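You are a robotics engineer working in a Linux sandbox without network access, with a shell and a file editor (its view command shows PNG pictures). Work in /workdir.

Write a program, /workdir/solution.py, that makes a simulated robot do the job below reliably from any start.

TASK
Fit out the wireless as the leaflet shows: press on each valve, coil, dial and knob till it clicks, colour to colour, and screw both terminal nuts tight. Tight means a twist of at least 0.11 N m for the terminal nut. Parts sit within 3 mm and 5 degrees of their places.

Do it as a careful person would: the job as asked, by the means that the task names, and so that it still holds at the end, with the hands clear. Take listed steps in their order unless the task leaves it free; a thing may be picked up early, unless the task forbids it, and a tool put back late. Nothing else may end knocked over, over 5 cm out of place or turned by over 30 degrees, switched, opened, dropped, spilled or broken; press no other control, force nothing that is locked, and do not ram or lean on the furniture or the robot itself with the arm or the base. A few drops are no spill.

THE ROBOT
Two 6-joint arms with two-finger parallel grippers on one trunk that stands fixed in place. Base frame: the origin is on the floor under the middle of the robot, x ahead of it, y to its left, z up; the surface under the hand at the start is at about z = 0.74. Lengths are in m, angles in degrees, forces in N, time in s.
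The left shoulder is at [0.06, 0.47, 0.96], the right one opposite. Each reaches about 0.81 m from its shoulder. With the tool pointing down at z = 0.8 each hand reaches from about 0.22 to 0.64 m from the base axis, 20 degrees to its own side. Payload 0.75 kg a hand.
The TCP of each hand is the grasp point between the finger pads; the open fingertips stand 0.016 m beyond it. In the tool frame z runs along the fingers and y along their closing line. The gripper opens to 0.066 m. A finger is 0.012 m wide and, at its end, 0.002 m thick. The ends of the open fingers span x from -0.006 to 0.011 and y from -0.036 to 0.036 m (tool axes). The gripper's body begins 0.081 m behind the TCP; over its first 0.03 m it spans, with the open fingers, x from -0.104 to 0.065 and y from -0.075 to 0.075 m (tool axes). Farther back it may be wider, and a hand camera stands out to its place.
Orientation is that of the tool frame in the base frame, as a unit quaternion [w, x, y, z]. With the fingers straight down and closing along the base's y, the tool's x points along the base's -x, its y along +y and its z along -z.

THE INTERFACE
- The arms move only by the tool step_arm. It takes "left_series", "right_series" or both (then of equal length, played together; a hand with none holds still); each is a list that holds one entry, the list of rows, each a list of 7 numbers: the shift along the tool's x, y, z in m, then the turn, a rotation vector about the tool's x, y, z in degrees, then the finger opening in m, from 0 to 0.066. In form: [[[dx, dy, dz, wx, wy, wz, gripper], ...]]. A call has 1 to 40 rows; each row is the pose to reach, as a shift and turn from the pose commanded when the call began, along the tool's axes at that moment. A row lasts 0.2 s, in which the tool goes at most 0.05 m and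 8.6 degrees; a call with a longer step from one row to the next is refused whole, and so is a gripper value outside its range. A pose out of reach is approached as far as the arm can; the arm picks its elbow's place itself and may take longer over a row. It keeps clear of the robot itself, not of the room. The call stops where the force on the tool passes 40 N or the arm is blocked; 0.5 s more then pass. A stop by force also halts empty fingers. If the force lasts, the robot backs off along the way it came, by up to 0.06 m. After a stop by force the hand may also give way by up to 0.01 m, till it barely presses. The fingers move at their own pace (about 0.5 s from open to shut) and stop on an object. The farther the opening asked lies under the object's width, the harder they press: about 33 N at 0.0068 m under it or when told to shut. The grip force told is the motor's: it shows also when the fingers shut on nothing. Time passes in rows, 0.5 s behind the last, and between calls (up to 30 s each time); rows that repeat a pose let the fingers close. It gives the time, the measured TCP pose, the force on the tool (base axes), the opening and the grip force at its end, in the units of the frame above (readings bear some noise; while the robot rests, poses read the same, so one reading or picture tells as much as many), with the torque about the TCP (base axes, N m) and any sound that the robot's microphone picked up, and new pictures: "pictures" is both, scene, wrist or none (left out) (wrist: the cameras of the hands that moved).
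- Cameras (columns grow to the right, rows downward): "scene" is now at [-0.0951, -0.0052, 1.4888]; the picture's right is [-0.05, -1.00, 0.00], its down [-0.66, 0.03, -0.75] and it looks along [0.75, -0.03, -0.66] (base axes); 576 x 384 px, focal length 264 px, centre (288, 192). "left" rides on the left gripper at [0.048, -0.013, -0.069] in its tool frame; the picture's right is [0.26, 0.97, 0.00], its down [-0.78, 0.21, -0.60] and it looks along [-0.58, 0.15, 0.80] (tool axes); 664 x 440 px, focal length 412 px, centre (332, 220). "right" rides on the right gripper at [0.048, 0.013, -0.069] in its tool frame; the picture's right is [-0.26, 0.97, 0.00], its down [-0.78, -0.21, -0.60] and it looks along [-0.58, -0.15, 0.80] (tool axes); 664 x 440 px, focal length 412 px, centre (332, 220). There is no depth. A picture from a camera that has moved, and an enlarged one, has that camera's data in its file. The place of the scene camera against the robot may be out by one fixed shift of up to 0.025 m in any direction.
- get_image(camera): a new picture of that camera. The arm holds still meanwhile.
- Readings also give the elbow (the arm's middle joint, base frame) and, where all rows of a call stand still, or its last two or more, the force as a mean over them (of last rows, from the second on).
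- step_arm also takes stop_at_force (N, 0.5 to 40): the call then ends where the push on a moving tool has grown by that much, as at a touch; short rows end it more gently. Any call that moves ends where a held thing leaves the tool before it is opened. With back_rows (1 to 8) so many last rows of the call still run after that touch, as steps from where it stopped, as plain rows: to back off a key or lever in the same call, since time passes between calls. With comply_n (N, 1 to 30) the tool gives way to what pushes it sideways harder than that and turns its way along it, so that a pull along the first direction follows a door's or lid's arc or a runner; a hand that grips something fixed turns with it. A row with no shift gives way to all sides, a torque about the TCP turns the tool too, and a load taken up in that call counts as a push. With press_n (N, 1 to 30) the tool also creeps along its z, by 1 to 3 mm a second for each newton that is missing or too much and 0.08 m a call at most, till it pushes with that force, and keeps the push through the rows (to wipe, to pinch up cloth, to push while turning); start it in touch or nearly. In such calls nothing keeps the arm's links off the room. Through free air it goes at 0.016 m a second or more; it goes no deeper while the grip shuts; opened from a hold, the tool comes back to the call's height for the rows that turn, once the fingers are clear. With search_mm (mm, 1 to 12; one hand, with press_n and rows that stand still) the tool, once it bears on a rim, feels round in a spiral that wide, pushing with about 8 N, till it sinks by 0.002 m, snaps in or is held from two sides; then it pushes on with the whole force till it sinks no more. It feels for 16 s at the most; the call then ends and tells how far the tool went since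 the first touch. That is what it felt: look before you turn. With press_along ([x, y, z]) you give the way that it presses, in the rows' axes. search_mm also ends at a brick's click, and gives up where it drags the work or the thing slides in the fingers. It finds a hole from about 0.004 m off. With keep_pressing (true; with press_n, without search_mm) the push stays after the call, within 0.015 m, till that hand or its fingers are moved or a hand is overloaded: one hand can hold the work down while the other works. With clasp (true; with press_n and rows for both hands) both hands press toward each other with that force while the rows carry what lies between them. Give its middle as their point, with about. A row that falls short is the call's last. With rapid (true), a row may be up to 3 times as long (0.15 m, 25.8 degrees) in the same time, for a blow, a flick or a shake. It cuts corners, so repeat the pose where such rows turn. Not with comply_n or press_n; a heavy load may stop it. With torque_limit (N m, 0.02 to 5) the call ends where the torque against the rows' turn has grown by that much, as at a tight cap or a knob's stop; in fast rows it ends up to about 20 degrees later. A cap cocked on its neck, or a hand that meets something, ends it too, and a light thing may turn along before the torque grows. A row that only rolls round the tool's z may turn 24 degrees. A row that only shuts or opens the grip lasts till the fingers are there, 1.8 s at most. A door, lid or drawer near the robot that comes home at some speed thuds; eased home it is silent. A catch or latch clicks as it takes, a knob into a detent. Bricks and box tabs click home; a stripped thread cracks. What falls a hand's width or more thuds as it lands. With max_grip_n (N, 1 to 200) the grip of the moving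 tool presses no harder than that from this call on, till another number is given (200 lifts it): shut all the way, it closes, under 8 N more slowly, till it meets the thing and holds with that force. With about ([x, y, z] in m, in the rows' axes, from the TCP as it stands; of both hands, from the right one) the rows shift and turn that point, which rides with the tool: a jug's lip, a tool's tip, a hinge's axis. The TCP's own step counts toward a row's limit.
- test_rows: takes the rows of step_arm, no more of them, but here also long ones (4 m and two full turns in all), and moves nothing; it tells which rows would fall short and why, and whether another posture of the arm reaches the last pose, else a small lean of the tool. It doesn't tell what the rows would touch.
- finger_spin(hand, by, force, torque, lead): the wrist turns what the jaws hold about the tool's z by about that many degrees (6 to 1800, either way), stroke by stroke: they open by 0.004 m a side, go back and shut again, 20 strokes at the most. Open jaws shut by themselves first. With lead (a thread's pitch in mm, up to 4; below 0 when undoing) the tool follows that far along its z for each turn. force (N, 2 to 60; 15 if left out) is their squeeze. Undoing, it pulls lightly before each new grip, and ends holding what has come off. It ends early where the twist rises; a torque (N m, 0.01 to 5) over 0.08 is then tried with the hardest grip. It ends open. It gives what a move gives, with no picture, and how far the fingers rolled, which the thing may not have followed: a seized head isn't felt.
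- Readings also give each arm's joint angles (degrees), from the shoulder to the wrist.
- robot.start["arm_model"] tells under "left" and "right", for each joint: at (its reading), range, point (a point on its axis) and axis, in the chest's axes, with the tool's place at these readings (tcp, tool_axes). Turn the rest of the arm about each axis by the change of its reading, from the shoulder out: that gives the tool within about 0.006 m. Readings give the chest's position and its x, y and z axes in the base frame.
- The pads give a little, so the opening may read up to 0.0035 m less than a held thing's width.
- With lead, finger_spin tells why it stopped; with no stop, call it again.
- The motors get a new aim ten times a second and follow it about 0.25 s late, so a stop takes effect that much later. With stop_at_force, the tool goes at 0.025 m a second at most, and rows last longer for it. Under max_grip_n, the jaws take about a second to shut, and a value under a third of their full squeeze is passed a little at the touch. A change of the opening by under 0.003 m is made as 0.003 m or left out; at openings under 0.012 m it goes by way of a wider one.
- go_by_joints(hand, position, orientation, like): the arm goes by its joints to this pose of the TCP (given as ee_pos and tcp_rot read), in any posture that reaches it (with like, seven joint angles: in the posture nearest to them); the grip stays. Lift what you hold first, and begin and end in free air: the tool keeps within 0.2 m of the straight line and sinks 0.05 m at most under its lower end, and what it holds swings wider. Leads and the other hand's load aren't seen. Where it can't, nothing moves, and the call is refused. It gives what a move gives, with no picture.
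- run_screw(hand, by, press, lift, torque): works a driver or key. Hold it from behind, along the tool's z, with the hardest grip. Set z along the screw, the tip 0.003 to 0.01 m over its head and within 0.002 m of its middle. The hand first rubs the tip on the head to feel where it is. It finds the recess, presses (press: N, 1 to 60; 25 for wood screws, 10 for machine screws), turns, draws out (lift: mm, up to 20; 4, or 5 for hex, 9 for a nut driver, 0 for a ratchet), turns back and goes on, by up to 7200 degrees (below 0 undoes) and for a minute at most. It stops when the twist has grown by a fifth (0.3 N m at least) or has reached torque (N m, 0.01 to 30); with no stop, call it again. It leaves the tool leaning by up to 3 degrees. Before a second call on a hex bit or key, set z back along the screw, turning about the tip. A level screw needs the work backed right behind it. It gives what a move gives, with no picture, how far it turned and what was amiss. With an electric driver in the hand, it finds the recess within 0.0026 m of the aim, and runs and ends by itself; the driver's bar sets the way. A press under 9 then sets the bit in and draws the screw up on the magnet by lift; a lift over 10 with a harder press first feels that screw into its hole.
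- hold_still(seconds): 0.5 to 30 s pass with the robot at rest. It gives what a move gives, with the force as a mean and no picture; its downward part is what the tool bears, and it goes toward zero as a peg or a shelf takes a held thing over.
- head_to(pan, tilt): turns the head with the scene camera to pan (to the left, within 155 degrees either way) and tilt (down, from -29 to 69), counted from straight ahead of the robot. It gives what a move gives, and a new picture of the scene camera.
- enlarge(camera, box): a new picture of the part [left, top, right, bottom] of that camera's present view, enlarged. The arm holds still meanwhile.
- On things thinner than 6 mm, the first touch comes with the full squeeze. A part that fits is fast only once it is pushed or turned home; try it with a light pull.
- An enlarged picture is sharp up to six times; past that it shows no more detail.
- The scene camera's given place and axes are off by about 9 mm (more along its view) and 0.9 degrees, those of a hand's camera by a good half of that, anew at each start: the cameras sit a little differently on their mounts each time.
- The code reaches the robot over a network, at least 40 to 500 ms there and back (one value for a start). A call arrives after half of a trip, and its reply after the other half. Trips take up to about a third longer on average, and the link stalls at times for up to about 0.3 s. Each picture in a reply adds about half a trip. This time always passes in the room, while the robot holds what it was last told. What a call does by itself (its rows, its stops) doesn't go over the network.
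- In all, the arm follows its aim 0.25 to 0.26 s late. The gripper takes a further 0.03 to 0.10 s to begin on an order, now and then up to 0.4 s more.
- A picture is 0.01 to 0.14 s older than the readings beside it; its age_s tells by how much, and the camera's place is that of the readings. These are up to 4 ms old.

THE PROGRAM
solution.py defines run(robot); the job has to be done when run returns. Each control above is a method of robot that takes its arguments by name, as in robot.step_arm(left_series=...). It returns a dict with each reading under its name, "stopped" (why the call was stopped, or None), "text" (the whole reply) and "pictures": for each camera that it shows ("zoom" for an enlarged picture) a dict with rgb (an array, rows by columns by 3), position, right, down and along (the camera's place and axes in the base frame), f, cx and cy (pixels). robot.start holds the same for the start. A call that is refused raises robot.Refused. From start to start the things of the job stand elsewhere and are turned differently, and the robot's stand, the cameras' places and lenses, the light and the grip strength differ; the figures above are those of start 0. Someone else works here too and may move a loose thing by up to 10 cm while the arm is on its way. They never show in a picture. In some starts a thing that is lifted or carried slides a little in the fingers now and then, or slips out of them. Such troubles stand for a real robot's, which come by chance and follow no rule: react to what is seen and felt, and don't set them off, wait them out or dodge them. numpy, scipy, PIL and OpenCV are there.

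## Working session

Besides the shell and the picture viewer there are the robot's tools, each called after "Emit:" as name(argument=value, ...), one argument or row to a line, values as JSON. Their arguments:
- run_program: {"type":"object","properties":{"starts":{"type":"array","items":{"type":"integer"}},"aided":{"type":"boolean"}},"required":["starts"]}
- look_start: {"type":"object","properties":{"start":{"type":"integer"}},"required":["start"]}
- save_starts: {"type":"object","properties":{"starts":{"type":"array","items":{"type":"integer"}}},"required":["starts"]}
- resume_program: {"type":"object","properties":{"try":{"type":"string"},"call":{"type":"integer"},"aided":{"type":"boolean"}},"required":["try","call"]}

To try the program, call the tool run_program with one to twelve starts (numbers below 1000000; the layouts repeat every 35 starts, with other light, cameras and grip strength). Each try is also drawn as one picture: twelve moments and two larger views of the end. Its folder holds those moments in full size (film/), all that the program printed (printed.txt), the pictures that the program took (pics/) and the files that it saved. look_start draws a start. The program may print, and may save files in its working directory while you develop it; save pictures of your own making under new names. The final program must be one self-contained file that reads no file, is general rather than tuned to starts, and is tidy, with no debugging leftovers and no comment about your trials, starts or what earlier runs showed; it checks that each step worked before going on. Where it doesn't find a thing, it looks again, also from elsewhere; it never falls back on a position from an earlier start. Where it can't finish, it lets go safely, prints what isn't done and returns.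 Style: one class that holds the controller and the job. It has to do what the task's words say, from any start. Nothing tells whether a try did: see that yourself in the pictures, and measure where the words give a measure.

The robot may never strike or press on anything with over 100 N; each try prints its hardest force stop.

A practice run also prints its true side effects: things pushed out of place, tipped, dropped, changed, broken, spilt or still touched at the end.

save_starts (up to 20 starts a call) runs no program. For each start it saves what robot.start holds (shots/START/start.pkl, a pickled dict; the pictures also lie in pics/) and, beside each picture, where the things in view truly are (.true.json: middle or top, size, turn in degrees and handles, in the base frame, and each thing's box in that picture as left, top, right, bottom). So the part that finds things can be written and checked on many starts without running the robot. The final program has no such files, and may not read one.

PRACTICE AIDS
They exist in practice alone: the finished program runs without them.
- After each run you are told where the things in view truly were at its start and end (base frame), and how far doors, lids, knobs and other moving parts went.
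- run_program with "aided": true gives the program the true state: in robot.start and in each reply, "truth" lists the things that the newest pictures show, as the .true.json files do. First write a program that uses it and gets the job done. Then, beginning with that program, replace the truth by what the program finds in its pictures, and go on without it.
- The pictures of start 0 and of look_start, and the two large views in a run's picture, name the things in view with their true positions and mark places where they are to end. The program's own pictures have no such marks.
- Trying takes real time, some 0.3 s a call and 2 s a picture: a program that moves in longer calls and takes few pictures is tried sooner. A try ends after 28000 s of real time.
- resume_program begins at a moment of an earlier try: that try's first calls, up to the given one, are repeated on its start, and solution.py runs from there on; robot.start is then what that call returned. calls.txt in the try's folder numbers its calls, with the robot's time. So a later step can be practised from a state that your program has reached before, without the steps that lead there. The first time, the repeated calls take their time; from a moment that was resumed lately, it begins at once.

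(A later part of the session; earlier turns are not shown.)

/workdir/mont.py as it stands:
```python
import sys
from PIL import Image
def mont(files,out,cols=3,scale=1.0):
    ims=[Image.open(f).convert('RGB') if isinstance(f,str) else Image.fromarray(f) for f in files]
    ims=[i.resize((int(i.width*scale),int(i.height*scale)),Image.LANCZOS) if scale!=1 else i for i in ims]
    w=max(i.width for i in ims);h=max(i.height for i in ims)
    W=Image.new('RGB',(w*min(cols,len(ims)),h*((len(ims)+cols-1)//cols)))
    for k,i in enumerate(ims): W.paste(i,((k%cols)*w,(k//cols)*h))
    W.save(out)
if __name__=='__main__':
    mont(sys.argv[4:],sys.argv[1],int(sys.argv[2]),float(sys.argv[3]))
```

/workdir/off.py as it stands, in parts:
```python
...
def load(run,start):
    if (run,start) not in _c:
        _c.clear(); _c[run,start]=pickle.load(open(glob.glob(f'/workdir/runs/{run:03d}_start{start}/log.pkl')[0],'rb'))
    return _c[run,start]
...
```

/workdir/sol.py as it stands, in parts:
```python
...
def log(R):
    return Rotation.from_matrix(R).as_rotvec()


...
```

Emit:
run_program(
  starts=[100,104,54,53,71,73,74,75,76,77,78,80],
  aided=true,
)

```text
start 100: the program ran to its end; ended at 975 s after 702 calls; force stops 0; side effects: none; picture: runs/036_start100/film.png
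truly, at the start (base frame, m): valve wireless middle [0.557, -0.026, 0.776], turned -101.0 degrees; red valve middle [0.558, -0.348, 0.784], turned -109.0 degrees; yellow valve middle [0.667, -0.268, 0.784], turned -90.0 degrees; green valve middle [0.545, -0.271, 0.784], turned -108.0 degrees; blue valve middle [0.739, -0.317, 0.784], turned -121.0 degrees; orange coil middle [0.674, 0.255, 0.777], turned -76.0 degrees; purple coil middle [0.718, 0.31, 0.77], turned -102.0 degrees; large brown dial middle [0.597, 0.249, 0.752], turned -97.0 degrees; large brown dial middle [0.515, 0.343, 0.752], turned -98.0 degrees; small cream knob middle [0.379, -0.248, 0.749], turned -102.0 degrees; small cream knob middle [0.613, -0.292, 0.749], turned -82.0 degrees; small cream knob middle [0.445, -0.422, 0.749], turned -102.0 degrees; small cream knob middle [0.468, 0.249, 0.749], turned -81.0 degrees; terminal nut middle [0.367, 0.154, 0.748], turned -114.0 degrees; terminal nut middle [0.448, 0.383, 0.748], turned -115.0 degrees
truly, at the end (base frame, m): valve wireless middle [0.557, -0.027, 0.776], turned -100.0 degrees; red valve middle [0.624, -0.004, 0.84], turned -84.0 degrees; yellow valve middle [0.613, -0.061, 0.84], turned -92.0 degrees; green valve middle [0.603, -0.118, 0.84], turned -99.0 degrees; blue valve middle [0.592, -0.175, 0.84], turned -107.0 degrees; orange coil middle [0.645, 0.107, 0.833], turned -100.0 degrees; purple coil middle [0.635, 0.056, 0.826], turned -103.0 degrees; large brown dial middle [0.518, 0.026, 0.809], turned -117.0 degrees; large brown dial middle [0.533, 0.107, 0.809], turned -118.0 degrees; small cream knob middle [0.552, -0.109, 0.806], turned -100.0 degrees; small cream knob middle [0.541, -0.166, 0.806], turned -117.0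 degrees; small cream knob middle [0.562, -0.052, 0.806], turned -70.0 degrees; small cream knob middle [0.573, 0.005, 0.806], turned -98.0 degrees; terminal nut middle [0.473, -0.149, 0.808], turned -138.0 degrees; terminal nut middle [0.487, -0.075, 0.808], turned -160.0 degrees
The wireless is fitted out.
702 END fitted 14 tight 2 t 975.0

start 104: the program ran to its end; ended at 1135 s after 686 calls; force stops 0; side effects: none; picture: runs/036_start104/film.png
truly, at the start (base frame, m): valve wireless middle [0.564, -0.031, 0.776], turned -96.0 degrees; red valve middle [0.555, -0.364, 0.784], turned -70.0 degrees; yellow valve middle [0.728, -0.248, 0.784], turned -98.0 degrees; green valve middle [0.637, -0.292, 0.784], turned -113.0 degrees; blue valve middle [0.687, -0.396, 0.784], turned -87.0 degrees; orange coil middle [0.661, 0.211, 0.777], turned -91.0 degrees; purple coil middle [0.634, 0.298, 0.77], turned -92.0 degrees; large brown dial middle [0.579, 0.24, 0.752], turned -91.0 degrees; large brown dial middle [0.543, 0.333, 0.752], turned -73.0 degrees; small cream knob middle [0.528, -0.285, 0.749], turned -92.0 degrees; small cream knob middle [0.431, -0.276, 0.749], turned -126.0 degrees; small cream knob middle [0.498, -0.357, 0.749], turned -100.0 degrees; small cream knob middle [0.404, 0.168, 0.749], turned -103.0 degrees; terminal nut middle [0.346, 0.263, 0.748], turned -69.0 degrees; terminal nut middle [0.456, 0.365, 0.748], turned -78.0 degrees
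truly, at the end (base frame, m): valve wireless middle [0.563, -0.032, 0.776], turned -96.0 degrees; red valve middle [0.628, -0.004, 0.84], turned -43.0 degrees; yellow valve middle [0.622, -0.061, 0.84], turned -71.0 degrees; green valve middle [0.616, -0.119, 0.84], turned -99.0 degrees; blue valve middle [0.61, -0.177, 0.84], turned -56.0 degrees; orange coil middle [0.64, 0.109, 0.833], turned -96.0 degrees; purple coil middle [0.635, 0.057, 0.826], turned -97.0 degrees; large brown dial middle [0.529, 0.1, 0.809], turned -114.0 degrees; large brown dial middle [0.52, 0.018, 0.809], turned -101.0 degrees; small cream knob middle [0.559, -0.171, 0.806], turned -52.0 degrees; small cream knob middle [0.565, -0.114, 0.806], turned -119.0 degrees; small cream knob middle [0.571, -0.056, 0.806], turned -75.0 degrees; small cream knob middle [0.577, 0.002, 0.806], turned -93.0 degrees; terminal nut middle [0.489, -0.16, 0.808], turned -108.0 degrees; terminal nut middle [0.497, -0.086, 0.808], turned -113.0 degrees
The wireless is fitted out.
686 END fitted 14 tight 2 t 1135.0

start 54: the program ran to its end; ended at 1102 s after 681 calls; force stops 0; side effects: none; picture: runs/036_start54/film.png
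truly, at the start (base frame, m): valve wireless middle [0.57, -0.036, 0.776], turned -74.0 degrees; red valve middle [0.569, -0.346, 0.784], turned -117.0 degrees; yellow valve middle [0.657, -0.307, 0.784], turned -96.0 degrees; green valve middle [0.574, -0.281, 0.784], turned -89.0 degrees; blue valve middle [0.765, -0.34, 0.784], turned -103.0 degrees; orange coil middle [0.661, 0.242, 0.777], turned -73.0 degrees; purple coil middle [0.726, 0.33, 0.77], turned -96.0 degrees; large brown dial middle [0.559, 0.222, 0.752], turned -68.0 degrees; large brown dial middle [0.598, 0.341, 0.752], turned -92.0 degrees; small cream knob middle [0.433, -0.3, 0.749], turned -73.0 degrees; small cream knob middle [0.489, -0.278, 0.749], turned -76.0 degrees; small cream knob middle [0.629, -0.432, 0.749], turned -101.0 degrees; small cream knob middle [0.468, 0.214, 0.749], turned -84.0 degrees; terminal nut middle [0.369, 0.176, 0.748], turned -123.0 degrees; terminal nut middle [0.46, 0.334, 0.748], turned -76.0 degrees
truly, at the end (base frame, m): valve wireless middle [0.57, -0.037, 0.776], turned -74.0 degrees; red valve middle [0.62, 0.014, 0.84], turned -90.0 degrees; yellow valve middle [0.636, -0.042, 0.84], turned -115.0 degrees; green valve middle [0.651, -0.098, 0.84], turned -57.0 degrees; blue valve middle [0.667, -0.154, 0.84], turned -70.0 degrees; orange coil middle [0.589, 0.123, 0.833], turned -74.0 degrees; purple coil middle [0.603, 0.072, 0.826], turned -74.0 degrees; large brown dial middle [0.511, -0.007, 0.809], turned -87.0 degrees; large brown dial middle [0.488, 0.073, 0.809], turned -117.0 degrees; small cream knob middle [0.601, -0.112, 0.806], turned -75.0 degrees; small cream knob middle [0.586, -0.056, 0.806], turned -73.0 degrees; small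 cream knob middle [0.617, -0.168, 0.806], turned -107.0 degrees; small cream knob middle [0.57, -0.001, 0.806], turned -86.0 degrees; terminal nut middle [0.549, -0.183, 0.808], turned -158.0 degrees; terminal nut middle [0.528, -0.111, 0.808], turned -106.0 degrees
The wireless is fitted out.
681 END fitted 14 tight 2 t 1101.5

start 53: the program ran to its end; ended at 985 s after 694 calls; force stops 0; side effects: none; picture: runs/036_start53/film.png
truly, at the start (base frame, m): valve wireless middle [0.585, -0.009, 0.776], turned -84.0 degrees; red valve middle [0.545, -0.396, 0.784], turned -66.0 degrees; yellow valve middle [0.681, -0.311, 0.784], turned -108.0 degrees; green valve middle [0.563, -0.32, 0.784], turned -52.0 degrees; blue valve middle [0.624, -0.425, 0.784], turned -77.0 degrees; orange coil middle [0.644, 0.248, 0.777], turned -64.0 degrees; purple coil middle [0.65, 0.316, 0.77], turned -126.0 degrees; large brown dial middle [0.551, 0.23, 0.752], turned -98.0 degrees; large brown dial middle [0.516, 0.33, 0.752], turned -106.0 degrees; small cream knob middle [0.574, -0.252, 0.749], turned -119.0 degrees; small cream knob middle [0.465, -0.248, 0.749], turned -93.0 degrees; small cream knob middle [0.456, -0.346, 0.749], turned -67.0 degrees; small cream knob middle [0.427, 0.199, 0.749], turned -112.0 degrees; terminal nut middle [0.334, 0.145, 0.748], turned -123.0 degrees; terminal nut middle [0.434, 0.36, 0.748], turned -121.0 degrees
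truly, at the end (base frame, m): valve wireless middle [0.584, -0.01, 0.776], turned -84.0 degrees; red valve middle [0.641, 0.031, 0.84], turned -32.0 degrees; yellow valve middle [0.648, -0.026, 0.84], turned -105.0 degrees; green valve middle [0.654, -0.084, 0.84], turned -26.0 degrees; blue valve middle [0.661, -0.141, 0.84], turned -42.0 degrees; orange coil middle [0.629, 0.144, 0.833], turned -84.0 degrees; purple coil middle [0.635, 0.092, 0.826], turned -84.0 degrees; large brown dial middle [0.531, 0.029, 0.809], turned -115.0 degrees; large brown dial middle [0.522, 0.112, 0.809], turned -127.0 degrees; small cream knob middle [0.609, -0.147, 0.806], turned -22.0 degrees; small cream knob middle [0.596, -0.032, 0.806], turned -102.0 degrees; small cream knob middle [0.603, -0.09, 0.806], turned -52.0 degrees; small cream knob middle [0.59, 0.026, 0.806], turned -115.0 degrees; terminal nut middle [0.539, -0.151, 0.808], turned -165.0 degrees; terminal nut middle [0.531, -0.076, 0.808], turned -149.0 degrees
The wireless is fitted out.
694 END fitted 14 tight 2 t 985.1

start 71: the program ran to its end; ended at 1107 s after 736 calls; force stops 0; side effects: none; picture: runs/036_start71/film.png
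truly, at the start (base frame, m): valve wireless middle [0.598, -0.036, 0.776], turned -106.0 degrees; red valve middle [0.597, -0.34, 0.784], turned -91.0 degrees; yellow valve middle [0.707, -0.282, 0.784], turned -97.0 degrees; green valve middle [0.561, -0.282, 0.784], turned -82.0 degrees; blue valve middle [0.673, -0.376, 0.784], turned -70.0 degrees; orange coil middle [0.677, 0.222, 0.777], turned -114.0 degrees; purple coil middle [0.628, 0.284, 0.77], turned -109.0 degrees; large brown dial middle [0.554, 0.212, 0.752], turned -93.0 degrees; large brown dial middle [0.499, 0.342, 0.752], turned -93.0 degrees; small cream knob middle [0.369, -0.211, 0.749], turned -99.0 degrees; small cream knob middle [0.414, -0.273, 0.749], turned -82.0 degrees; small cream knob middle [0.429, -0.328, 0.749], turned -79.0 degrees; small cream knob middle [0.338, 0.189, 0.749], turned -98.0 degrees; terminal nut middle [0.379, 0.144, 0.748], turned -103.0 degrees; terminal nut middle [0.375, 0.245, 0.748], turned -78.0 degrees
truly, at the end (base frame, m): valve wireless middle [0.596, -0.037, 0.776], turned -105.0 degrees; red valve middle [0.665, -0.02, 0.84], turned -99.0 degrees; yellow valve middle [0.65, -0.076, 0.84], turned -63.0 degrees; green valve middle [0.634, -0.132, 0.84], turned -73.0 degrees; blue valve middle [0.619, -0.188, 0.84], turned -52.0 degrees; orange coil middle [0.694, 0.089, 0.833], turned -106.0 degrees; purple coil middle [0.681, 0.039, 0.826], turned -107.0 degrees; large brown dial middle [0.583, 0.099, 0.809], turned -90.0 degrees; large brown dial middle [0.561, 0.019, 0.809], turned -117.0 degrees; small cream knob middle [0.569, -0.174, 0.806], turned -109.0 degrees; small cream knob middle [0.584, -0.118, 0.806], turned -77.0 degrees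; small cream knob middle [0.599, -0.062, 0.806], turned -73.0 degrees; small cream knob middle [0.615, -0.006, 0.806], turned -63.0 degrees; terminal nut middle [0.502, -0.152, 0.808], turned -146.0 degrees; terminal nut middle [0.522, -0.079, 0.808], turned -75.0 degrees
The wireless is fitted out.
736 END fitted 14 tight 2 t 1107.1

start 73: the program ran to its end; ended at 1020 s after 694 calls; force stops 0; side effects: none; picture: runs/036_start73/film.png
truly, at the start (base frame, m): valve wireless middle [0.582, -0.006, 0.776], turned -87.0 degrees; red valve middle [0.589, -0.352, 0.784], turned -89.0 degrees; yellow valve middle [0.652, -0.296, 0.784], turned -105.0 degrees; green valve middle [0.553, -0.288, 0.784], turned -66.0 degrees; blue valve middle [0.572, -0.414, 0.784], turned -91.0 degrees; orange coil middle [0.657, 0.227, 0.777], turned -64.0 degrees; purple coil middle [0.623, 0.326, 0.77], turned -113.0 degrees; large brown dial middle [0.56, 0.243, 0.752], turned -108.0 degrees; large brown dial middle [0.51, 0.371, 0.752], turned -120.0 degrees; small cream knob middle [0.364, -0.176, 0.749], turned -108.0 degrees; small cream knob middle [0.494, -0.292, 0.749], turned -112.0 degrees; small cream knob middle [0.418, -0.398, 0.749], turned -72.0 degrees; small cream knob middle [0.327, 0.106, 0.749], turned -87.0 degrees; terminal nut middle [0.399, 0.217, 0.748], turned -87.0 degrees; terminal nut middle [0.36, 0.265, 0.748], turned -101.0 degrees
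truly, at the end (base frame, m): valve wireless middle [0.58, -0.006, 0.776], turned -87.0 degrees; red valve middle [0.641, 0.031, 0.84], turned -111.0 degrees; yellow valve middle [0.644, -0.026, 0.84], turned -144.0 degrees; green valve middle [0.646, -0.084, 0.84], turned -44.0 degrees; blue valve middle [0.649, -0.142, 0.84], turned -59.0 degrees; orange coil middle [0.635, 0.144, 0.833], turned -87.0 degrees; purple coil middle [0.638, 0.092, 0.826], turned -87.0 degrees; large brown dial middle [0.53, 0.036, 0.809], turned -121.0 degrees; large brown dial middle [0.526, 0.119, 0.809], turned -146.0 degrees; small cream knob middle [0.592, -0.029, 0.806], turned -132.0 degrees; small cream knob middle [0.594, -0.087, 0.806], turned -115.0 degrees; small cream knob middle [0.597, -0.145, 0.806], turned -50.0 degrees; small cream knob middle [0.589, 0.029, 0.806], turned -53.0 degrees; terminal nut middle [0.523, -0.069, 0.808], turned -114.0 degrees; terminal nut middle [0.527, -0.144, 0.808], turned -157.0 degrees
The wireless is fitted out.
694 END fitted 14 tight 2 t 1019.5

start 74: the program ran to its end; ended at 1288 s after 700 calls; force stops 0; side effects: none; picture: runs/036_start74/film.png
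truly, at the start (base frame, m): valve wireless middle [0.552, -0.029, 0.776], turned -80.0 degrees; red valve middle [0.538, -0.356, 0.784], turned -93.0 degrees; yellow valve middle [0.723, -0.299, 0.784], turned -80.0 degrees; green valve middle [0.567, -0.295, 0.784], turned -75.0 degrees; blue valve middle [0.633, -0.421, 0.784], turned -64.0 degrees; orange coil middle [0.651, 0.223, 0.777], turned -124.0 degrees; purple coil middle [0.72, 0.325, 0.77], turned -58.0 degrees; large brown dial middle [0.538, 0.225, 0.752], turned -86.0 degrees; large brown dial middle [0.581, 0.357, 0.752], turned -90.0 degrees; small cream knob middle [0.37, -0.252, 0.749], turned -76.0 degrees; small cream knob middle [0.421, -0.272, 0.749], turned -59.0 degrees; small cream knob middle [0.392, -0.413, 0.749], turned -124.0 degrees; small cream knob middle [0.383, 0.148, 0.749], turned -103.0 degrees; terminal nut middle [0.474, 0.295, 0.748], turned -90.0 degrees; terminal nut middle [0.337, 0.232, 0.748], turned -95.0 degrees
truly, at the end (base frame, m): valve wireless middle [0.552, -0.029, 0.776], turned -80.0 degrees; red valve middle [0.607, 0.016, 0.84], turned -65.0 degrees; yellow valve middle [0.617, -0.042, 0.84], turned -47.0 degrees; green valve middle [0.627, -0.099, 0.84], turned -50.0 degrees; blue valve middle [0.636, -0.156, 0.84], turned -23.0 degrees; orange coil middle [0.588, 0.127, 0.833], turned -81.0 degrees; purple coil middle [0.597, 0.076, 0.826], turned -81.0 degrees; large brown dial middle [0.483, 0.089, 0.809], turned -102.0 degrees; large brown dial middle [0.497, 0.007, 0.809], turned -122.0 degrees; small cream knob middle [0.566, -0.05, 0.806], turned -81.0 degrees; small cream knob middle [0.575, -0.107, 0.806], turned -62.0 degrees; small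 cream knob middle [0.585, -0.165, 0.806], turned -104.0 degrees; small cream knob middle [0.556, 0.007, 0.806], turned -91.0 degrees; terminal nut middle [0.503, -0.098, 0.808], turned -30.0 degrees; terminal nut middle [0.515, -0.172, 0.808], turned -134.0 degrees
144 MISHAP RuntimeError the terminal nut is no longer where it was
Mishap: the terminal nut is no longer where it was.
The wireless is fitted out.
700 END fitted 14 tight 2 t 1288.0

start 75: the program ran to its end; ended at 572 s after 353 calls; force stops 0; side effects: none; picture: runs/036_start75/film.png
truly, at the start (base frame, m): valve wireless middle [0.521, -0.01, 0.776], turned -78.0 degrees; red valve middle [0.594, -0.354, 0.784], turned -98.0 degrees; yellow valve middle [0.626, -0.257, 0.784], turned -84.0 degrees; green valve middle [0.542, -0.272, 0.784], turned -90.0 degrees; blue valve middle [0.704, -0.357, 0.784], turned -58.0 degrees; orange coil middle [0.683, 0.252, 0.777], turned -121.0 degrees; purple coil middle [0.678, 0.314, 0.77], turned -67.0 degrees; large brown dial middle [0.584, 0.239, 0.752], turned -82.0 degrees; large brown dial middle [0.501, 0.296, 0.752], turned -71.0 degrees; small cream knob middle [0.461, -0.244, 0.749], turned -93.0 degrees; small cream knob middle [0.388, -0.293, 0.749], turned -70.0 degrees; small cream knob middle [0.493, -0.342, 0.749], turned -118.0 degrees; small cream knob middle [0.478, 0.218, 0.749], turned -77.0 degrees; terminal nut middle [0.39, 0.223, 0.748], turned -112.0 degrees; terminal nut middle [0.506, 0.393, 0.748], turned -64.0 degrees
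truly, at the end (base frame, m): valve wireless middle [0.521, -0.01, 0.776], turned -78.0 degrees; red valve middle [0.594, -0.354, 0.784], turned -98.0 degrees; yellow valve middle [0.626, -0.257, 0.784], turned -84.0 degrees; green valve middle [0.542, -0.272, 0.784], turned -90.0 degrees; blue valve middle [0.704, -0.357, 0.784], turned -58.0 degrees; orange coil middle [0.683, 0.252, 0.777], turned -121.0 degrees; purple coil middle [0.678, 0.314, 0.77], turned -67.0 degrees; large brown dial middle [0.584, 0.239, 0.752], turned -82.0 degrees; large brown dial middle [0.501, 0.296, 0.752], turned -71.0 degrees; small cream knob middle [0.461, -0.244, 0.749], turned -93.0 degrees; small cream knob middle [0.388, -0.293, 0.749], turned -70.0 degrees; small cream knob middle [0.493, -0.342, 0.749], turned -118.0 degrees; small cream knob middle [0.478, 0.218, 0.749], turned -77.0 degrees; terminal nut middle [0.474, -0.081, 0.808], turned -144.0 degrees; terminal nut middle [0.468, 0.381, 0.748], turned -173.0 degrees
42 STOP ['travel', 'move', 'send'] stopped in row 7 (left hand): the held thing left the tool; the commanded pose is now the measured one
42 heard thud
42 MISHAP RuntimeError the terminal nut has slipped out
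Mishap: the terminal nut has slipped out.
72 missing ['terminal nut']
164 MISHAP RuntimeError no terminal nut is to be seen
Mishap: no terminal nut is to be seen.
191 missing ['terminal nut']
191 MISHAP RuntimeError no terminal nut is to be seen
Mishap: no terminal nut is to be seen.
218 missing ['terminal nut']
218 MISHAP RuntimeError no terminal nut is to be seen
Mishap: no terminal nut is to be seen.
245 missing ['terminal nut']
245 MISHAP RuntimeError no terminal nut is to be seen
Mishap: no terminal nut is to be seen.
272 missing ['terminal nut']
272 MISHAP RuntimeError no terminal nut is to be seen
Mishap: no terminal nut is to be seen.
299 missing ['terminal nut']
299 MISHAP RuntimeError no terminal nut is to be seen
Mishap: no terminal nut is to be seen.
326 missing ['terminal nut']
326 MISHAP RuntimeError no terminal nut is to be seen
Mishap: no terminal nut is to be seen.
353 missing ['terminal nut']
353 MISHAP RuntimeError no terminal nut is to be seen
Mishap: no terminal nut is to be seen.
Not done: terminal nut not fitted; knob not fitted; knob not fitted; knob not fitted; knob not fitted; dial not fitted; dial not fitted; purple coil not fitted; orange coil not fitted; red valve not fitted; yellow valve not fitted; green valve not fitted; blue valve not fitted.
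353 END fitted 1 tight 1 t 572.1

start 76: the program ran to its end; ended at 1091 s after 746 calls; force stops 0; side effects: none; picture: runs/036_start76/film.png
truly, at the start (base frame, m): valve wireless middle [0.57, -0.021, 0.776], turned -74.0 degrees; red valve middle [0.59, -0.407, 0.784], turned -79.0 degrees; yellow valve middle [0.704, -0.267, 0.784], turned -54.0 degrees; green valve middle [0.569, -0.326, 0.784], turned -107.0 degrees; blue valve middle [0.648, -0.342, 0.784], turned -76.0 degrees; orange coil middle [0.709, 0.248, 0.777], turned -86.0 degrees; purple coil middle [0.619, 0.351, 0.77], turned -89.0 degrees; large brown dial middle [0.537, 0.245, 0.752], turned -73.0 degrees; large brown dial middle [0.489, 0.363, 0.752], turned -107.0 degrees; small cream knob middle [0.369, -0.174, 0.749], turned -95.0 degrees; small cream knob middle [0.512, -0.3, 0.749], turned -97.0 degrees; small cream knob middle [0.42, -0.313, 0.749], turned -129.0 degrees; small cream knob middle [0.433, 0.214, 0.749], turned -98.0 degrees; terminal nut middle [0.347, 0.21, 0.748], turned -91.0 degrees; terminal nut middle [0.33, 0.322, 0.748], turned -84.0 degrees
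truly, at the end (base frame, m): valve wireless middle [0.57, -0.022, 0.776], turned -74.0 degrees; red valve middle [0.62, 0.029, 0.84], turned -45.0 degrees; yellow valve middle [0.636, -0.026, 0.84], turned 7.0 degrees; green valve middle [0.652, -0.082, 0.84], turned -82.0 degrees; blue valve middle [0.669, -0.138, 0.84], turned -43.0 degrees; orange coil middle [0.588, 0.138, 0.833], turned -73.0 degrees; purple coil middle [0.603, 0.088, 0.826], turned -74.0 degrees; large brown dial middle [0.488, 0.088, 0.809], turned -91.0 degrees; large brown dial middle [0.511, 0.008, 0.809], turned -139.0 degrees; small cream knob middle [0.619, -0.152, 0.806], turned -110.0 degrees; small cream knob middle [0.602, -0.097, 0.806], turned -92.0 degrees; small cream knob middle [0.586, -0.041, 0.806], turned -124.0 degrees; small cream knob middle [0.57, 0.015, 0.806], turned -96.0 degrees; terminal nut middle [0.529, -0.096, 0.808], turned -67.0 degrees; terminal nut middle [0.55, -0.168, 0.808], turned -135.0 degrees
The wireless is fitted out.
746 END fitted 14 tight 2 t 1090.9

start 77: the program ran to its end; ended at 1084 s after 752 calls; force stops 0; side effects: none; picture: runs/036_start77/film.png
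truly, at the start (base frame, m): valve wireless middle [0.593, -0.031, 0.776], turned -78.0 degrees; red valve middle [0.57, -0.41, 0.784], turned -108.0 degrees; yellow valve middle [0.657, -0.313, 0.784], turned -97.0 degrees; green valve middle [0.585, -0.304, 0.784], turned -119.0 degrees; blue valve middle [0.772, -0.367, 0.784], turned -101.0 degrees; orange coil middle [0.706, 0.232, 0.777], turned -52.0 degrees; purple coil middle [0.622, 0.276, 0.77], turned -84.0 degrees; large brown dial middle [0.554, 0.222, 0.752], turned -95.0 degrees; large brown dial middle [0.611, 0.354, 0.752], turned -94.0 degrees; small cream knob middle [0.411, -0.277, 0.749], turned -112.0 degrees; small cream knob middle [0.506, -0.283, 0.749], turned -99.0 degrees; small cream knob middle [0.501, -0.379, 0.749], turned -52.0 degrees; small cream knob middle [0.396, 0.203, 0.749], turned -125.0 degrees; terminal nut middle [0.4, 0.303, 0.748], turned -60.0 degrees; terminal nut middle [0.444, 0.372, 0.748], turned -90.0 degrees
truly, at the end (base frame, m): valve wireless middle [0.592, -0.031, 0.776], turned -78.0 degrees; red valve middle [0.646, 0.016, 0.84], turned -76.0 degrees; yellow valve middle [0.658, -0.041, 0.84], turned -136.0 degrees; green valve middle [0.669, -0.098, 0.84], turned -99.0 degrees; blue valve middle [0.681, -0.155, 0.84], turned -64.0 degrees; orange coil middle [0.623, 0.127, 0.833], turned -78.0 degrees; purple coil middle [0.633, 0.076, 0.826], turned -80.0 degrees; large brown dial middle [0.519, 0.085, 0.809], turned -108.0 degrees; large brown dial middle [0.536, 0.003, 0.809], turned -125.0 degrees; small cream knob middle [0.63, -0.165, 0.806], turned -114.0 degrees; small cream knob middle [0.618, -0.108, 0.806], turned -90.0 degrees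; small cream knob middle [0.607, -0.051, 0.806], turned -37.0 degrees; small cream knob middle [0.595, 0.005, 0.806], turned -127.0 degrees; terminal nut middle [0.546, -0.102, 0.808], turned -121.0 degrees; terminal nut middle [0.561, -0.175, 0.808], turned -165.0 degrees
The wireless is fitted out.
752 END fitted 14 tight 2 t 1084.2

start 78: the program ran to its end; ended at 1126 s after 726 calls; force stops 0; side effects: none; picture: runs/036_start78/film.png
truly, at the start (base frame, m): valve wireless middle [0.564, 0.0, 0.776], turned -93.0 degrees; red valve middle [0.555, -0.346, 0.784], turned -107.0 degrees; yellow valve middle [0.658, -0.318, 0.784], turned -91.0 degrees; green valve middle [0.542, -0.246, 0.784], turned -88.0 degrees; blue valve middle [0.566, -0.42, 0.784], turned -114.0 degrees; orange coil middle [0.699, 0.25, 0.777], turned -125.0 degrees; purple coil middle [0.623, 0.331, 0.77], turned -70.0 degrees; large brown dial middle [0.594, 0.248, 0.752], turned -98.0 degrees; large brown dial middle [0.484, 0.283, 0.752], turned -93.0 degrees; small cream knob middle [0.446, -0.247, 0.749], turned -89.0 degrees; small cream knob middle [0.41, -0.301, 0.749], turned -124.0 degrees; small cream knob middle [0.475, -0.442, 0.749], turned -103.0 degrees; small cream knob middle [0.384, 0.135, 0.749], turned -85.0 degrees; terminal nut middle [0.357, 0.263, 0.748], turned -122.0 degrees; terminal nut middle [0.47, 0.347, 0.748], turned -55.0 degrees
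truly, at the end (base frame, m): valve wireless middle [0.563, -0.001, 0.776], turned -93.0 degrees; red valve middle [0.627, 0.031, 0.84], turned -67.0 degrees; yellow valve middle [0.624, -0.027, 0.84], turned -76.0 degrees; green valve middle [0.622, -0.085, 0.84], turned -77.0 degrees; blue valve middle [0.619, -0.143, 0.84], turned -80.0 degrees; orange coil middle [0.632, 0.144, 0.833], turned -92.0 degrees; purple coil middle [0.63, 0.092, 0.826], turned -94.0 degrees; large brown dial middle [0.518, 0.046, 0.809], turned -116.0 degrees; large brown dial middle [0.521, 0.129, 0.809], turned -104.0 degrees; small cream knob middle [0.567, -0.14, 0.806], turned -86.0 degrees; small cream knob middle [0.57, -0.083, 0.806], turned -105.0 degrees; small cream knob middle [0.572, -0.025, 0.806], turned -57.0 degrees; small cream knob middle [0.575, 0.033, 0.806], turned -130.0 degrees; terminal nut middle [0.497, -0.133, 0.808], turned -174.0 degrees; terminal nut middle [0.501, -0.058, 0.808], turned -78.0 degrees
259 MISHAP RuntimeError the knob is no longer where it was
Mishap: the knob is no longer where it was.
The wireless is fitted out.
726 END fitted 14 tight 2 t 1125.9

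start 80: the program ran to its end; ended at 1071 s after 758 calls; force stops 0; side effects: none; picture: runs/036_start80/film.png
truly, at the start (base frame, m): valve wireless middle [0.593, -0.027, 0.776], turned -86.0 degrees; red valve middle [0.554, -0.4, 0.784], turned -103.0 degrees; yellow valve middle [0.675, -0.288, 0.784], turned -107.0 degrees; green valve middle [0.585, -0.273, 0.784], turned -67.0 degrees; blue valve middle [0.623, -0.354, 0.784], turned -113.0 degrees; orange coil middle [0.654, 0.221, 0.777], turned -83.0 degrees; purple coil middle [0.721, 0.328, 0.77], turned -85.0 degrees; large brown dial middle [0.535, 0.239, 0.752], turned -75.0 degrees; large brown dial middle [0.47, 0.341, 0.752], turned -116.0 degrees; small cream knob middle [0.434, -0.194, 0.749], turned -104.0 degrees; small cream knob middle [0.499, -0.263, 0.749], turned -80.0 degrees; small cream knob middle [0.484, -0.439, 0.749], turned -89.0 degrees; small cream knob middle [0.465, 0.26, 0.749], turned -56.0 degrees; terminal nut middle [0.386, 0.185, 0.748], turned -65.0 degrees; terminal nut middle [0.568, 0.385, 0.748], turned -101.0 degrees
truly, at the end (base frame, m): valve wireless middle [0.592, -0.028, 0.776], turned -86.0 degrees; red valve middle [0.651, 0.011, 0.84], turned -72.0 degrees; yellow valve middle [0.655, -0.046, 0.84], turned -38.0 degrees; green valve middle [0.659, -0.104, 0.84], turned -47.0 degrees; blue valve middle [0.663, -0.162, 0.84], turned -89.0 degrees; orange coil middle [0.643, 0.124, 0.833], turned -85.0 degrees; purple coil middle [0.647, 0.072, 0.826], turned -87.0 degrees; large brown dial middle [0.535, 0.097, 0.809], turned -87.0 degrees; large brown dial middle [0.541, 0.014, 0.809], turned -144.0 degrees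; small cream knob middle [0.611, -0.166, 0.806], turned -111.0 degrees; small cream knob middle [0.603, -0.05, 0.806], turned -93.0 degrees; small cream knob middle [0.607, -0.108, 0.806], turned -71.0 degrees; small cream knob middle [0.599, 0.008, 0.806], turned -78.0 degrees; terminal nut middle [0.536, -0.092, 0.808], turned 18.0 degrees; terminal nut middle [0.541, -0.167, 0.808], turned 176.0 degrees
The wireless is fitted out.
758 END fitted 14 tight 2 t 1071.2
```

```bash
cd /workdir; cat off.py; ls runs/036_start75 runs/036_start75/pics | head -60; python - <<'E'
import pickle
L=pickle.load(open('runs/036_start75/log.pkl','rb'))
for e in L[36:76]:
    t=[x for x in (e.get('truth') or []) if 'nut' in x['name']]
    print(e['n'],e['name'],e['by'][-3:],list(e['cams']),[(x['centre'],x.get('tilt'),x['yaw']) for x in t])
E
```

```text
import pickle,glob,cv2,time
from sol import *
import sol
from mont import mont
np.set_printoptions(precision=1,suppress=True,linewidth=200)
KINDS={p.kind.name:p.kind for p in PLACES}
_c={}
def load(run,start):
    if (run,start) not in _c:
        _c.clear(); _c[run,start]=pickle.load(open(glob.glob(f'/workdir/runs/{run:03d}_start{start}/log.pkl')[0],'rb'))
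    return _c[run,start]
def pic(e):
    (c,p),=list(e['cams'].items())[:1]
    return dict(p,rgb=cv2.imdecode(p['rgb'],1))
def cam(e): return e['args'].get('camera') or list(e['cams'])[0]
class R0: pass
def restore(run,start,n,when='before'):
    L=load(run,start); r=R0()
    r.start=dict([e for e in L[:n] if 'left_ee_pos' in e][-1],pictures=pickle.load(open(f'/workdir/shots/{start%35}/start.pkl','rb'))['pictures'])
    f=Fitter(r); s=L[n-1][when]
    for k in ('state','doubt','mount','aim','astray','opening','last_seen','holder'): setattr(f,k,pickle.loads(pickle.dumps(s[k])))
    P=lambda p:Part(KINDS[p[0]],*p[1:])
    f.held=s['held'] and P(s['held']); f.loose=[P(p) for p in s['loose']]; f.fitted=[PLACES[i] for i in s['fitted']]
    if s.get('head'): f.head=View(None,*s['head'][:2],s['head'][-1],0,{})
    return f
def truth(run,start,n=10**6):
    T={}
    for e in load(run,start)[:n]:
        if e.get('truth'): T=e['truth']
    return T
def kind_of(t):
    for k in KINDS:
        if k in t['name']: return KINDS[k]
def draw(view,outline,t,R,s=1,crop=None,col=(0,255,255),im=None):
    if im is None: im=cv2.resize((255*(np.nan_to_num(view.rgb).clip(0,255)/255)**0.75).astype(np.uint8),None,fx=s,fy=s,interpolation=cv2.INTER_CUBIC)
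    px=edges_in(view,outline,t,R)[1]
    for u in px: cv2.circle(im,tuple(int(a) for a in np.round(((u+.5)*s-.5)*8)),7,col,-1,cv2.LINE_AA,3)
    if crop:
        c=(project(view,t) if not len(px) else (px.min(0)+px.max(0))/2)*s; im=cv2.getRectSubPix(im,(crop,crop),(float(round(c[0])),float(round(c[1]))))
    return im
runs/036_start75:
calls.txt
film
film.png
log.pkl
pics
printed.txt
solution.py
trace.txt

runs/036_start75/pics:
000_left.json
000_left.png
000_right.json
000_right.png
000_scene.json
000_scene.png
004_left.json
004_left.png
005_left.json
005_left.png
006_scene.json
006_scene.png
007_zoom.json
007_zoom.png
009_left.json
009_left.png
012_left.json
012_left.png
014_left.json
014_left.png
017_left.json
017_left.png
019_right.json
019_right.png
020_right.json
020_right.png
022_zoom.json
022_zoom.png
024_right.json
024_right.png
027_right.json
027_right.png
029_right.json
029_right.png
032_right.json
032_right.png
034_zoom.json
034_zoom.png
035_zoom.json
035_zoom.png
036_zoom.json
036_zoom.png
039_left.json
039_left.png
042_left.json
042_left.png
045_left.json
045_left.png
049_left.json
37 get_image ['fit', 'take', 'picture'] ['left'] [([0.39, 0.223, 0.748], 0, -112.0), ([0.506, 0.393, 0.748], 0, -64.0)]
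38 step_arm ['take', 'nudge', 'play'] [] [([0.39, 0.223, 0.748], 0, -112.0), ([0.506, 0.393, 0.748], 0, -64.0)]
39 step_arm ['close_on', 'set_fingers', 'play'] [] [([0.39, 0.223, 0.748], 0, -112.0), ([0.506, 0.392, 0.748], 0, -64.0)]
40 step_arm ['move', 'send', 'play'] [] [([0.39, 0.223, 0.748], 0, -112.0), ([0.505, 0.392, 0.765], 0, -64.0)]
41 get_image ['fit', 'take', 'picture'] ['left'] [([0.39, 0.223, 0.748], 0, -112.0), ([0.505, 0.392, 0.765], 0, -64.0)]
42 step_arm ['move', 'send', 'play'] [] [([0.39, 0.223, 0.748], 0, -112.0), ([0.468, 0.381, 0.748], 180, -173.0)]
43 step_arm ['withdraw', 'set_fingers', 'play'] [] [([0.39, 0.223, 0.748], 0, -112.0), ([0.468, 0.381, 0.748], 180, -173.0)]
44 step_arm ['move', 'send', 'play'] [] [([0.39, 0.223, 0.748], 0, -112.0), ([0.468, 0.381, 0.748], 180, -173.0)]
45 step_arm ['move', 'send', 'play'] [] [([0.39, 0.223, 0.748], 0, -112.0), ([0.468, 0.381, 0.748], 180, -173.0)]
46 enlarge ['survey_views', 'find_wireless', 'picture'] ['zoom'] [([0.39, 0.223, 0.748], 0, -112.0), ([0.468, 0.381, 0.748], 180, -173.0)]
47 enlarge ['survey', 'survey_views', 'picture'] ['zoom'] [([0.39, 0.223, 0.748], 0, -112.0), ([0.468, 0.381, 0.748], 180, -173.0)]
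48 enlarge ['survey', 'survey_views', 'picture'] ['zoom'] [([0.39, 0.223, 0.748], 0, -112.0), ([0.468, 0.381, 0.748], 180, -173.0)]
49 step_arm ['move', 'send', 'play'] [] [([0.39, 0.223, 0.748], 0, -112.0), ([0.468, 0.381, 0.748], 180, -173.0)]
50 get_image ['survey', 'survey_views', 'picture'] ['left'] [([0.39, 0.223, 0.748], 0, -112.0), ([0.468, 0.381, 0.748], 180, -173.0)]
51 step_arm ['move', 'send', 'play'] [] [([0.39, 0.223, 0.748], 0, -112.0), ([0.468, 0.381, 0.748], 180, -173.0)]
52 step_arm ['move', 'send', 'play'] [] [([0.39, 0.223, 0.748], 0, -112.0), ([0.468, 0.381, 0.748], 180, -173.0)]
53 get_image ['survey', 'survey_views', 'picture'] ['right'] [([0.39, 0.223, 0.748], 0, -112.0), ([0.468, 0.381, 0.748], 180, -173.0)]
54 step_arm ['move', 'send', 'play'] [] [([0.39, 0.223, 0.748], 0, -112.0), ([0.468, 0.381, 0.748], 180, -173.0)]
55 step_arm ['move', 'send', 'play'] [] [([0.39, 0.223, 0.748], 0, -112.0), ([0.468, 0.381, 0.748], 180, -173.0)]
56 get_image ['survey', 'survey_views', 'picture'] ['left'] [([0.39, 0.223, 0.748], 0, -112.0), ([0.468, 0.381, 0.748], 180, -173.0)]
57 step_arm ['move', 'send', 'play'] [] [([0.39, 0.223, 0.748], 0, -112.0), ([0.468, 0.381, 0.748], 180, -173.0)]
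58 step_arm ['move', 'send', 'play'] [] [([0.39, 0.223, 0.748], 0, -112.0), ([0.468, 0.381, 0.748], 180, -173.0)]
59 get_image ['survey', 'survey_views', 'picture'] ['right'] [([0.39, 0.223, 0.748], 0, -112.0), ([0.468, 0.381, 0.748], 180, -173.0)]
60 step_arm ['move', 'send', 'play'] [] [([0.39, 0.223, 0.748], 0, -112.0), ([0.468, 0.381, 0.748], 180, -173.0)]
61 step_arm ['move', 'send', 'play'] [] [([0.39, 0.223, 0.748], 0, -112.0), ([0.468, 0.381, 0.748], 180, -173.0)]
62 get_image ['survey', 'survey_views', 'picture'] ['left'] [([0.39, 0.223, 0.748], 0, -112.0), ([0.468, 0.381, 0.748], 180, -173.0)]
63 step_arm ['move', 'send', 'play'] [] [([0.39, 0.223, 0.748], 0, -112.0), ([0.468, 0.381, 0.748], 180, -173.0)]
64 step_arm ['move', 'send', 'play'] [] [([0.39, 0.223, 0.748], 0, -112.0), ([0.468, 0.381, 0.748], 180, -173.0)]
65 get_image ['survey', 'survey_views', 'picture'] ['right'] [([0.39, 0.223, 0.748], 0, -112.0), ([0.468, 0.381, 0.748], 180, -173.0)]
66 step_arm ['move', 'send', 'play'] [] [([0.39, 0.223, 0.748], 0, -112.0), ([0.468, 0.381, 0.748], 180, -173.0)]
67 step_arm ['move', 'send', 'play'] [] [([0.39, 0.223, 0.748], 0, -112.0), ([0.468, 0.381, 0.748], 180, -173.0)]
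68 get_image ['survey', 'survey_views', 'picture'] ['left'] [([0.39, 0.223, 0.748], 0, -112.0), ([0.468, 0.381, 0.748], 180, -173.0)]
69 step_arm ['move', 'send', 'play'] [] [([0.39, 0.223, 0.748], 0, -112.0), ([0.468, 0.381, 0.748], 180, -173.0)]
70 step_arm ['move', 'send', 'play'] [] [([0.39, 0.223, 0.748], 0, -112.0), ([0.468, 0.381, 0.748], 180, -173.0)]
71 get_image ['survey', 'survey_views', 'picture'] ['right'] [([0.39, 0.223, 0.748], 0, -112.0), ([0.468, 0.381, 0.748], 180, -173.0)]
72 step_arm ['move', 'send', 'play'] [] [([0.39, 0.223, 0.748], 0, -112.0), ([0.468, 0.381, 0.748], 180, -173.0)]
73 step_arm ['move', 'send', 'play'] [] [([0.39, 0.223, 0.748], 0, -112.0), ([0.468, 0.381, 0.748], 180, -173.0)]
74 get_image ['take', 'inspect', 'picture'] ['left'] [([0.39, 0.223, 0.748], 0, -112.0), ([0.468, 0.381, 0.748], 180, -173.0)]
75 step_arm ['move', 'send', 'play'] [] [([0.39, 0.223, 0.748], 0, -112.0), ([0.468, 0.381, 0.748], 180, -173.0)]
76 step_arm ['move', 'send', 'play'] [] [([0.39, 0.223, 0.748], 0, -112.0), ([0.468, 0.381, 0.748], 180, -173.0)]
```

```bash
cd /workdir; cat mont.py; ls runs/036_start75/pics | grep png | sed -n 20,36p; python mont.py a.png 2 1 runs/036_start75/pics/042_left.png runs/036_start75/pics/045_left.png runs/036_start75/pics/050_zoom.png runs/036_start75/pics/053_left.png; grep -l "slipped\|left the tool" runs/*/printed.txt
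```

```text
import sys
from PIL import Image
def mont(files,out,cols=3,scale=1.0):
    ims=[Image.open(f).convert('RGB') if isinstance(f,str) else Image.fromarray(f) for f in files]
    ims=[i.resize((int(i.width*scale),int(i.height*scale)),Image.LANCZOS) if scale!=1 else i for i in ims]
    w=max(i.width for i in ims);h=max(i.height for i in ims)
    W=Image.new('RGB',(w*min(cols,len(ims)),h*((len(ims)+cols-1)//cols)))
    for k,i in enumerate(ims): W.paste(i,((k%cols)*w,(k//cols)*h))
    W.save(out)
if __name__=='__main__':
    mont(sys.argv[4:],sys.argv[1],int(sys.argv[2]),float(sys.argv[3]))
035_zoom.png
036_zoom.png
039_left.png
042_left.png
045_left.png
049_left.png
056_zoom.png
057_zoom.png
058_zoom.png
060_left.png
064_right.png
068_left.png
072_right.png
076_left.png
080_right.png
084_left.png
088_right.png
runs/029_start6/printed.txt
runs/033_start55/printed.txt
runs/035_start100/printed.txt
runs/035_start101/printed.txt
runs/036_start75/printed.txtTraceback (most recent call last):
  File "/workdir/mont.py", line 11, in <module>
    mont(sys.argv[4:],sys.argv[1],int(sys.argv[2]),float(sys.argv[3]))
    ~~~~^^^^^^^^^^^^^^^^^^^^^^^^^^^^^^^^^^^^^^^^^^^^^^^^^^^^^^^^^^^^^^
  File "/workdir/mont.py", line 4, in mont
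    ims=[Image.open(f).convert('RGB') if isinstance(f,str) else Image.fromarray(f) for f in files]
         ~~~~~~~~~~^^^
    fp = builtins.open(filename, "rb")
FileNotFoundError: [Errno 2] No such file or directory: 'runs/036_start75/pics/050_zoom.png'
```

```bash
cd /workdir; python mont.py v/a.png 2 1 runs/036_start75/pics/049_left.png runs/036_start75/pics/057_zoom.png runs/036_start75/pics/060_left.png runs/036_start75/pics/076_left.png
```

```text
(no output)
```

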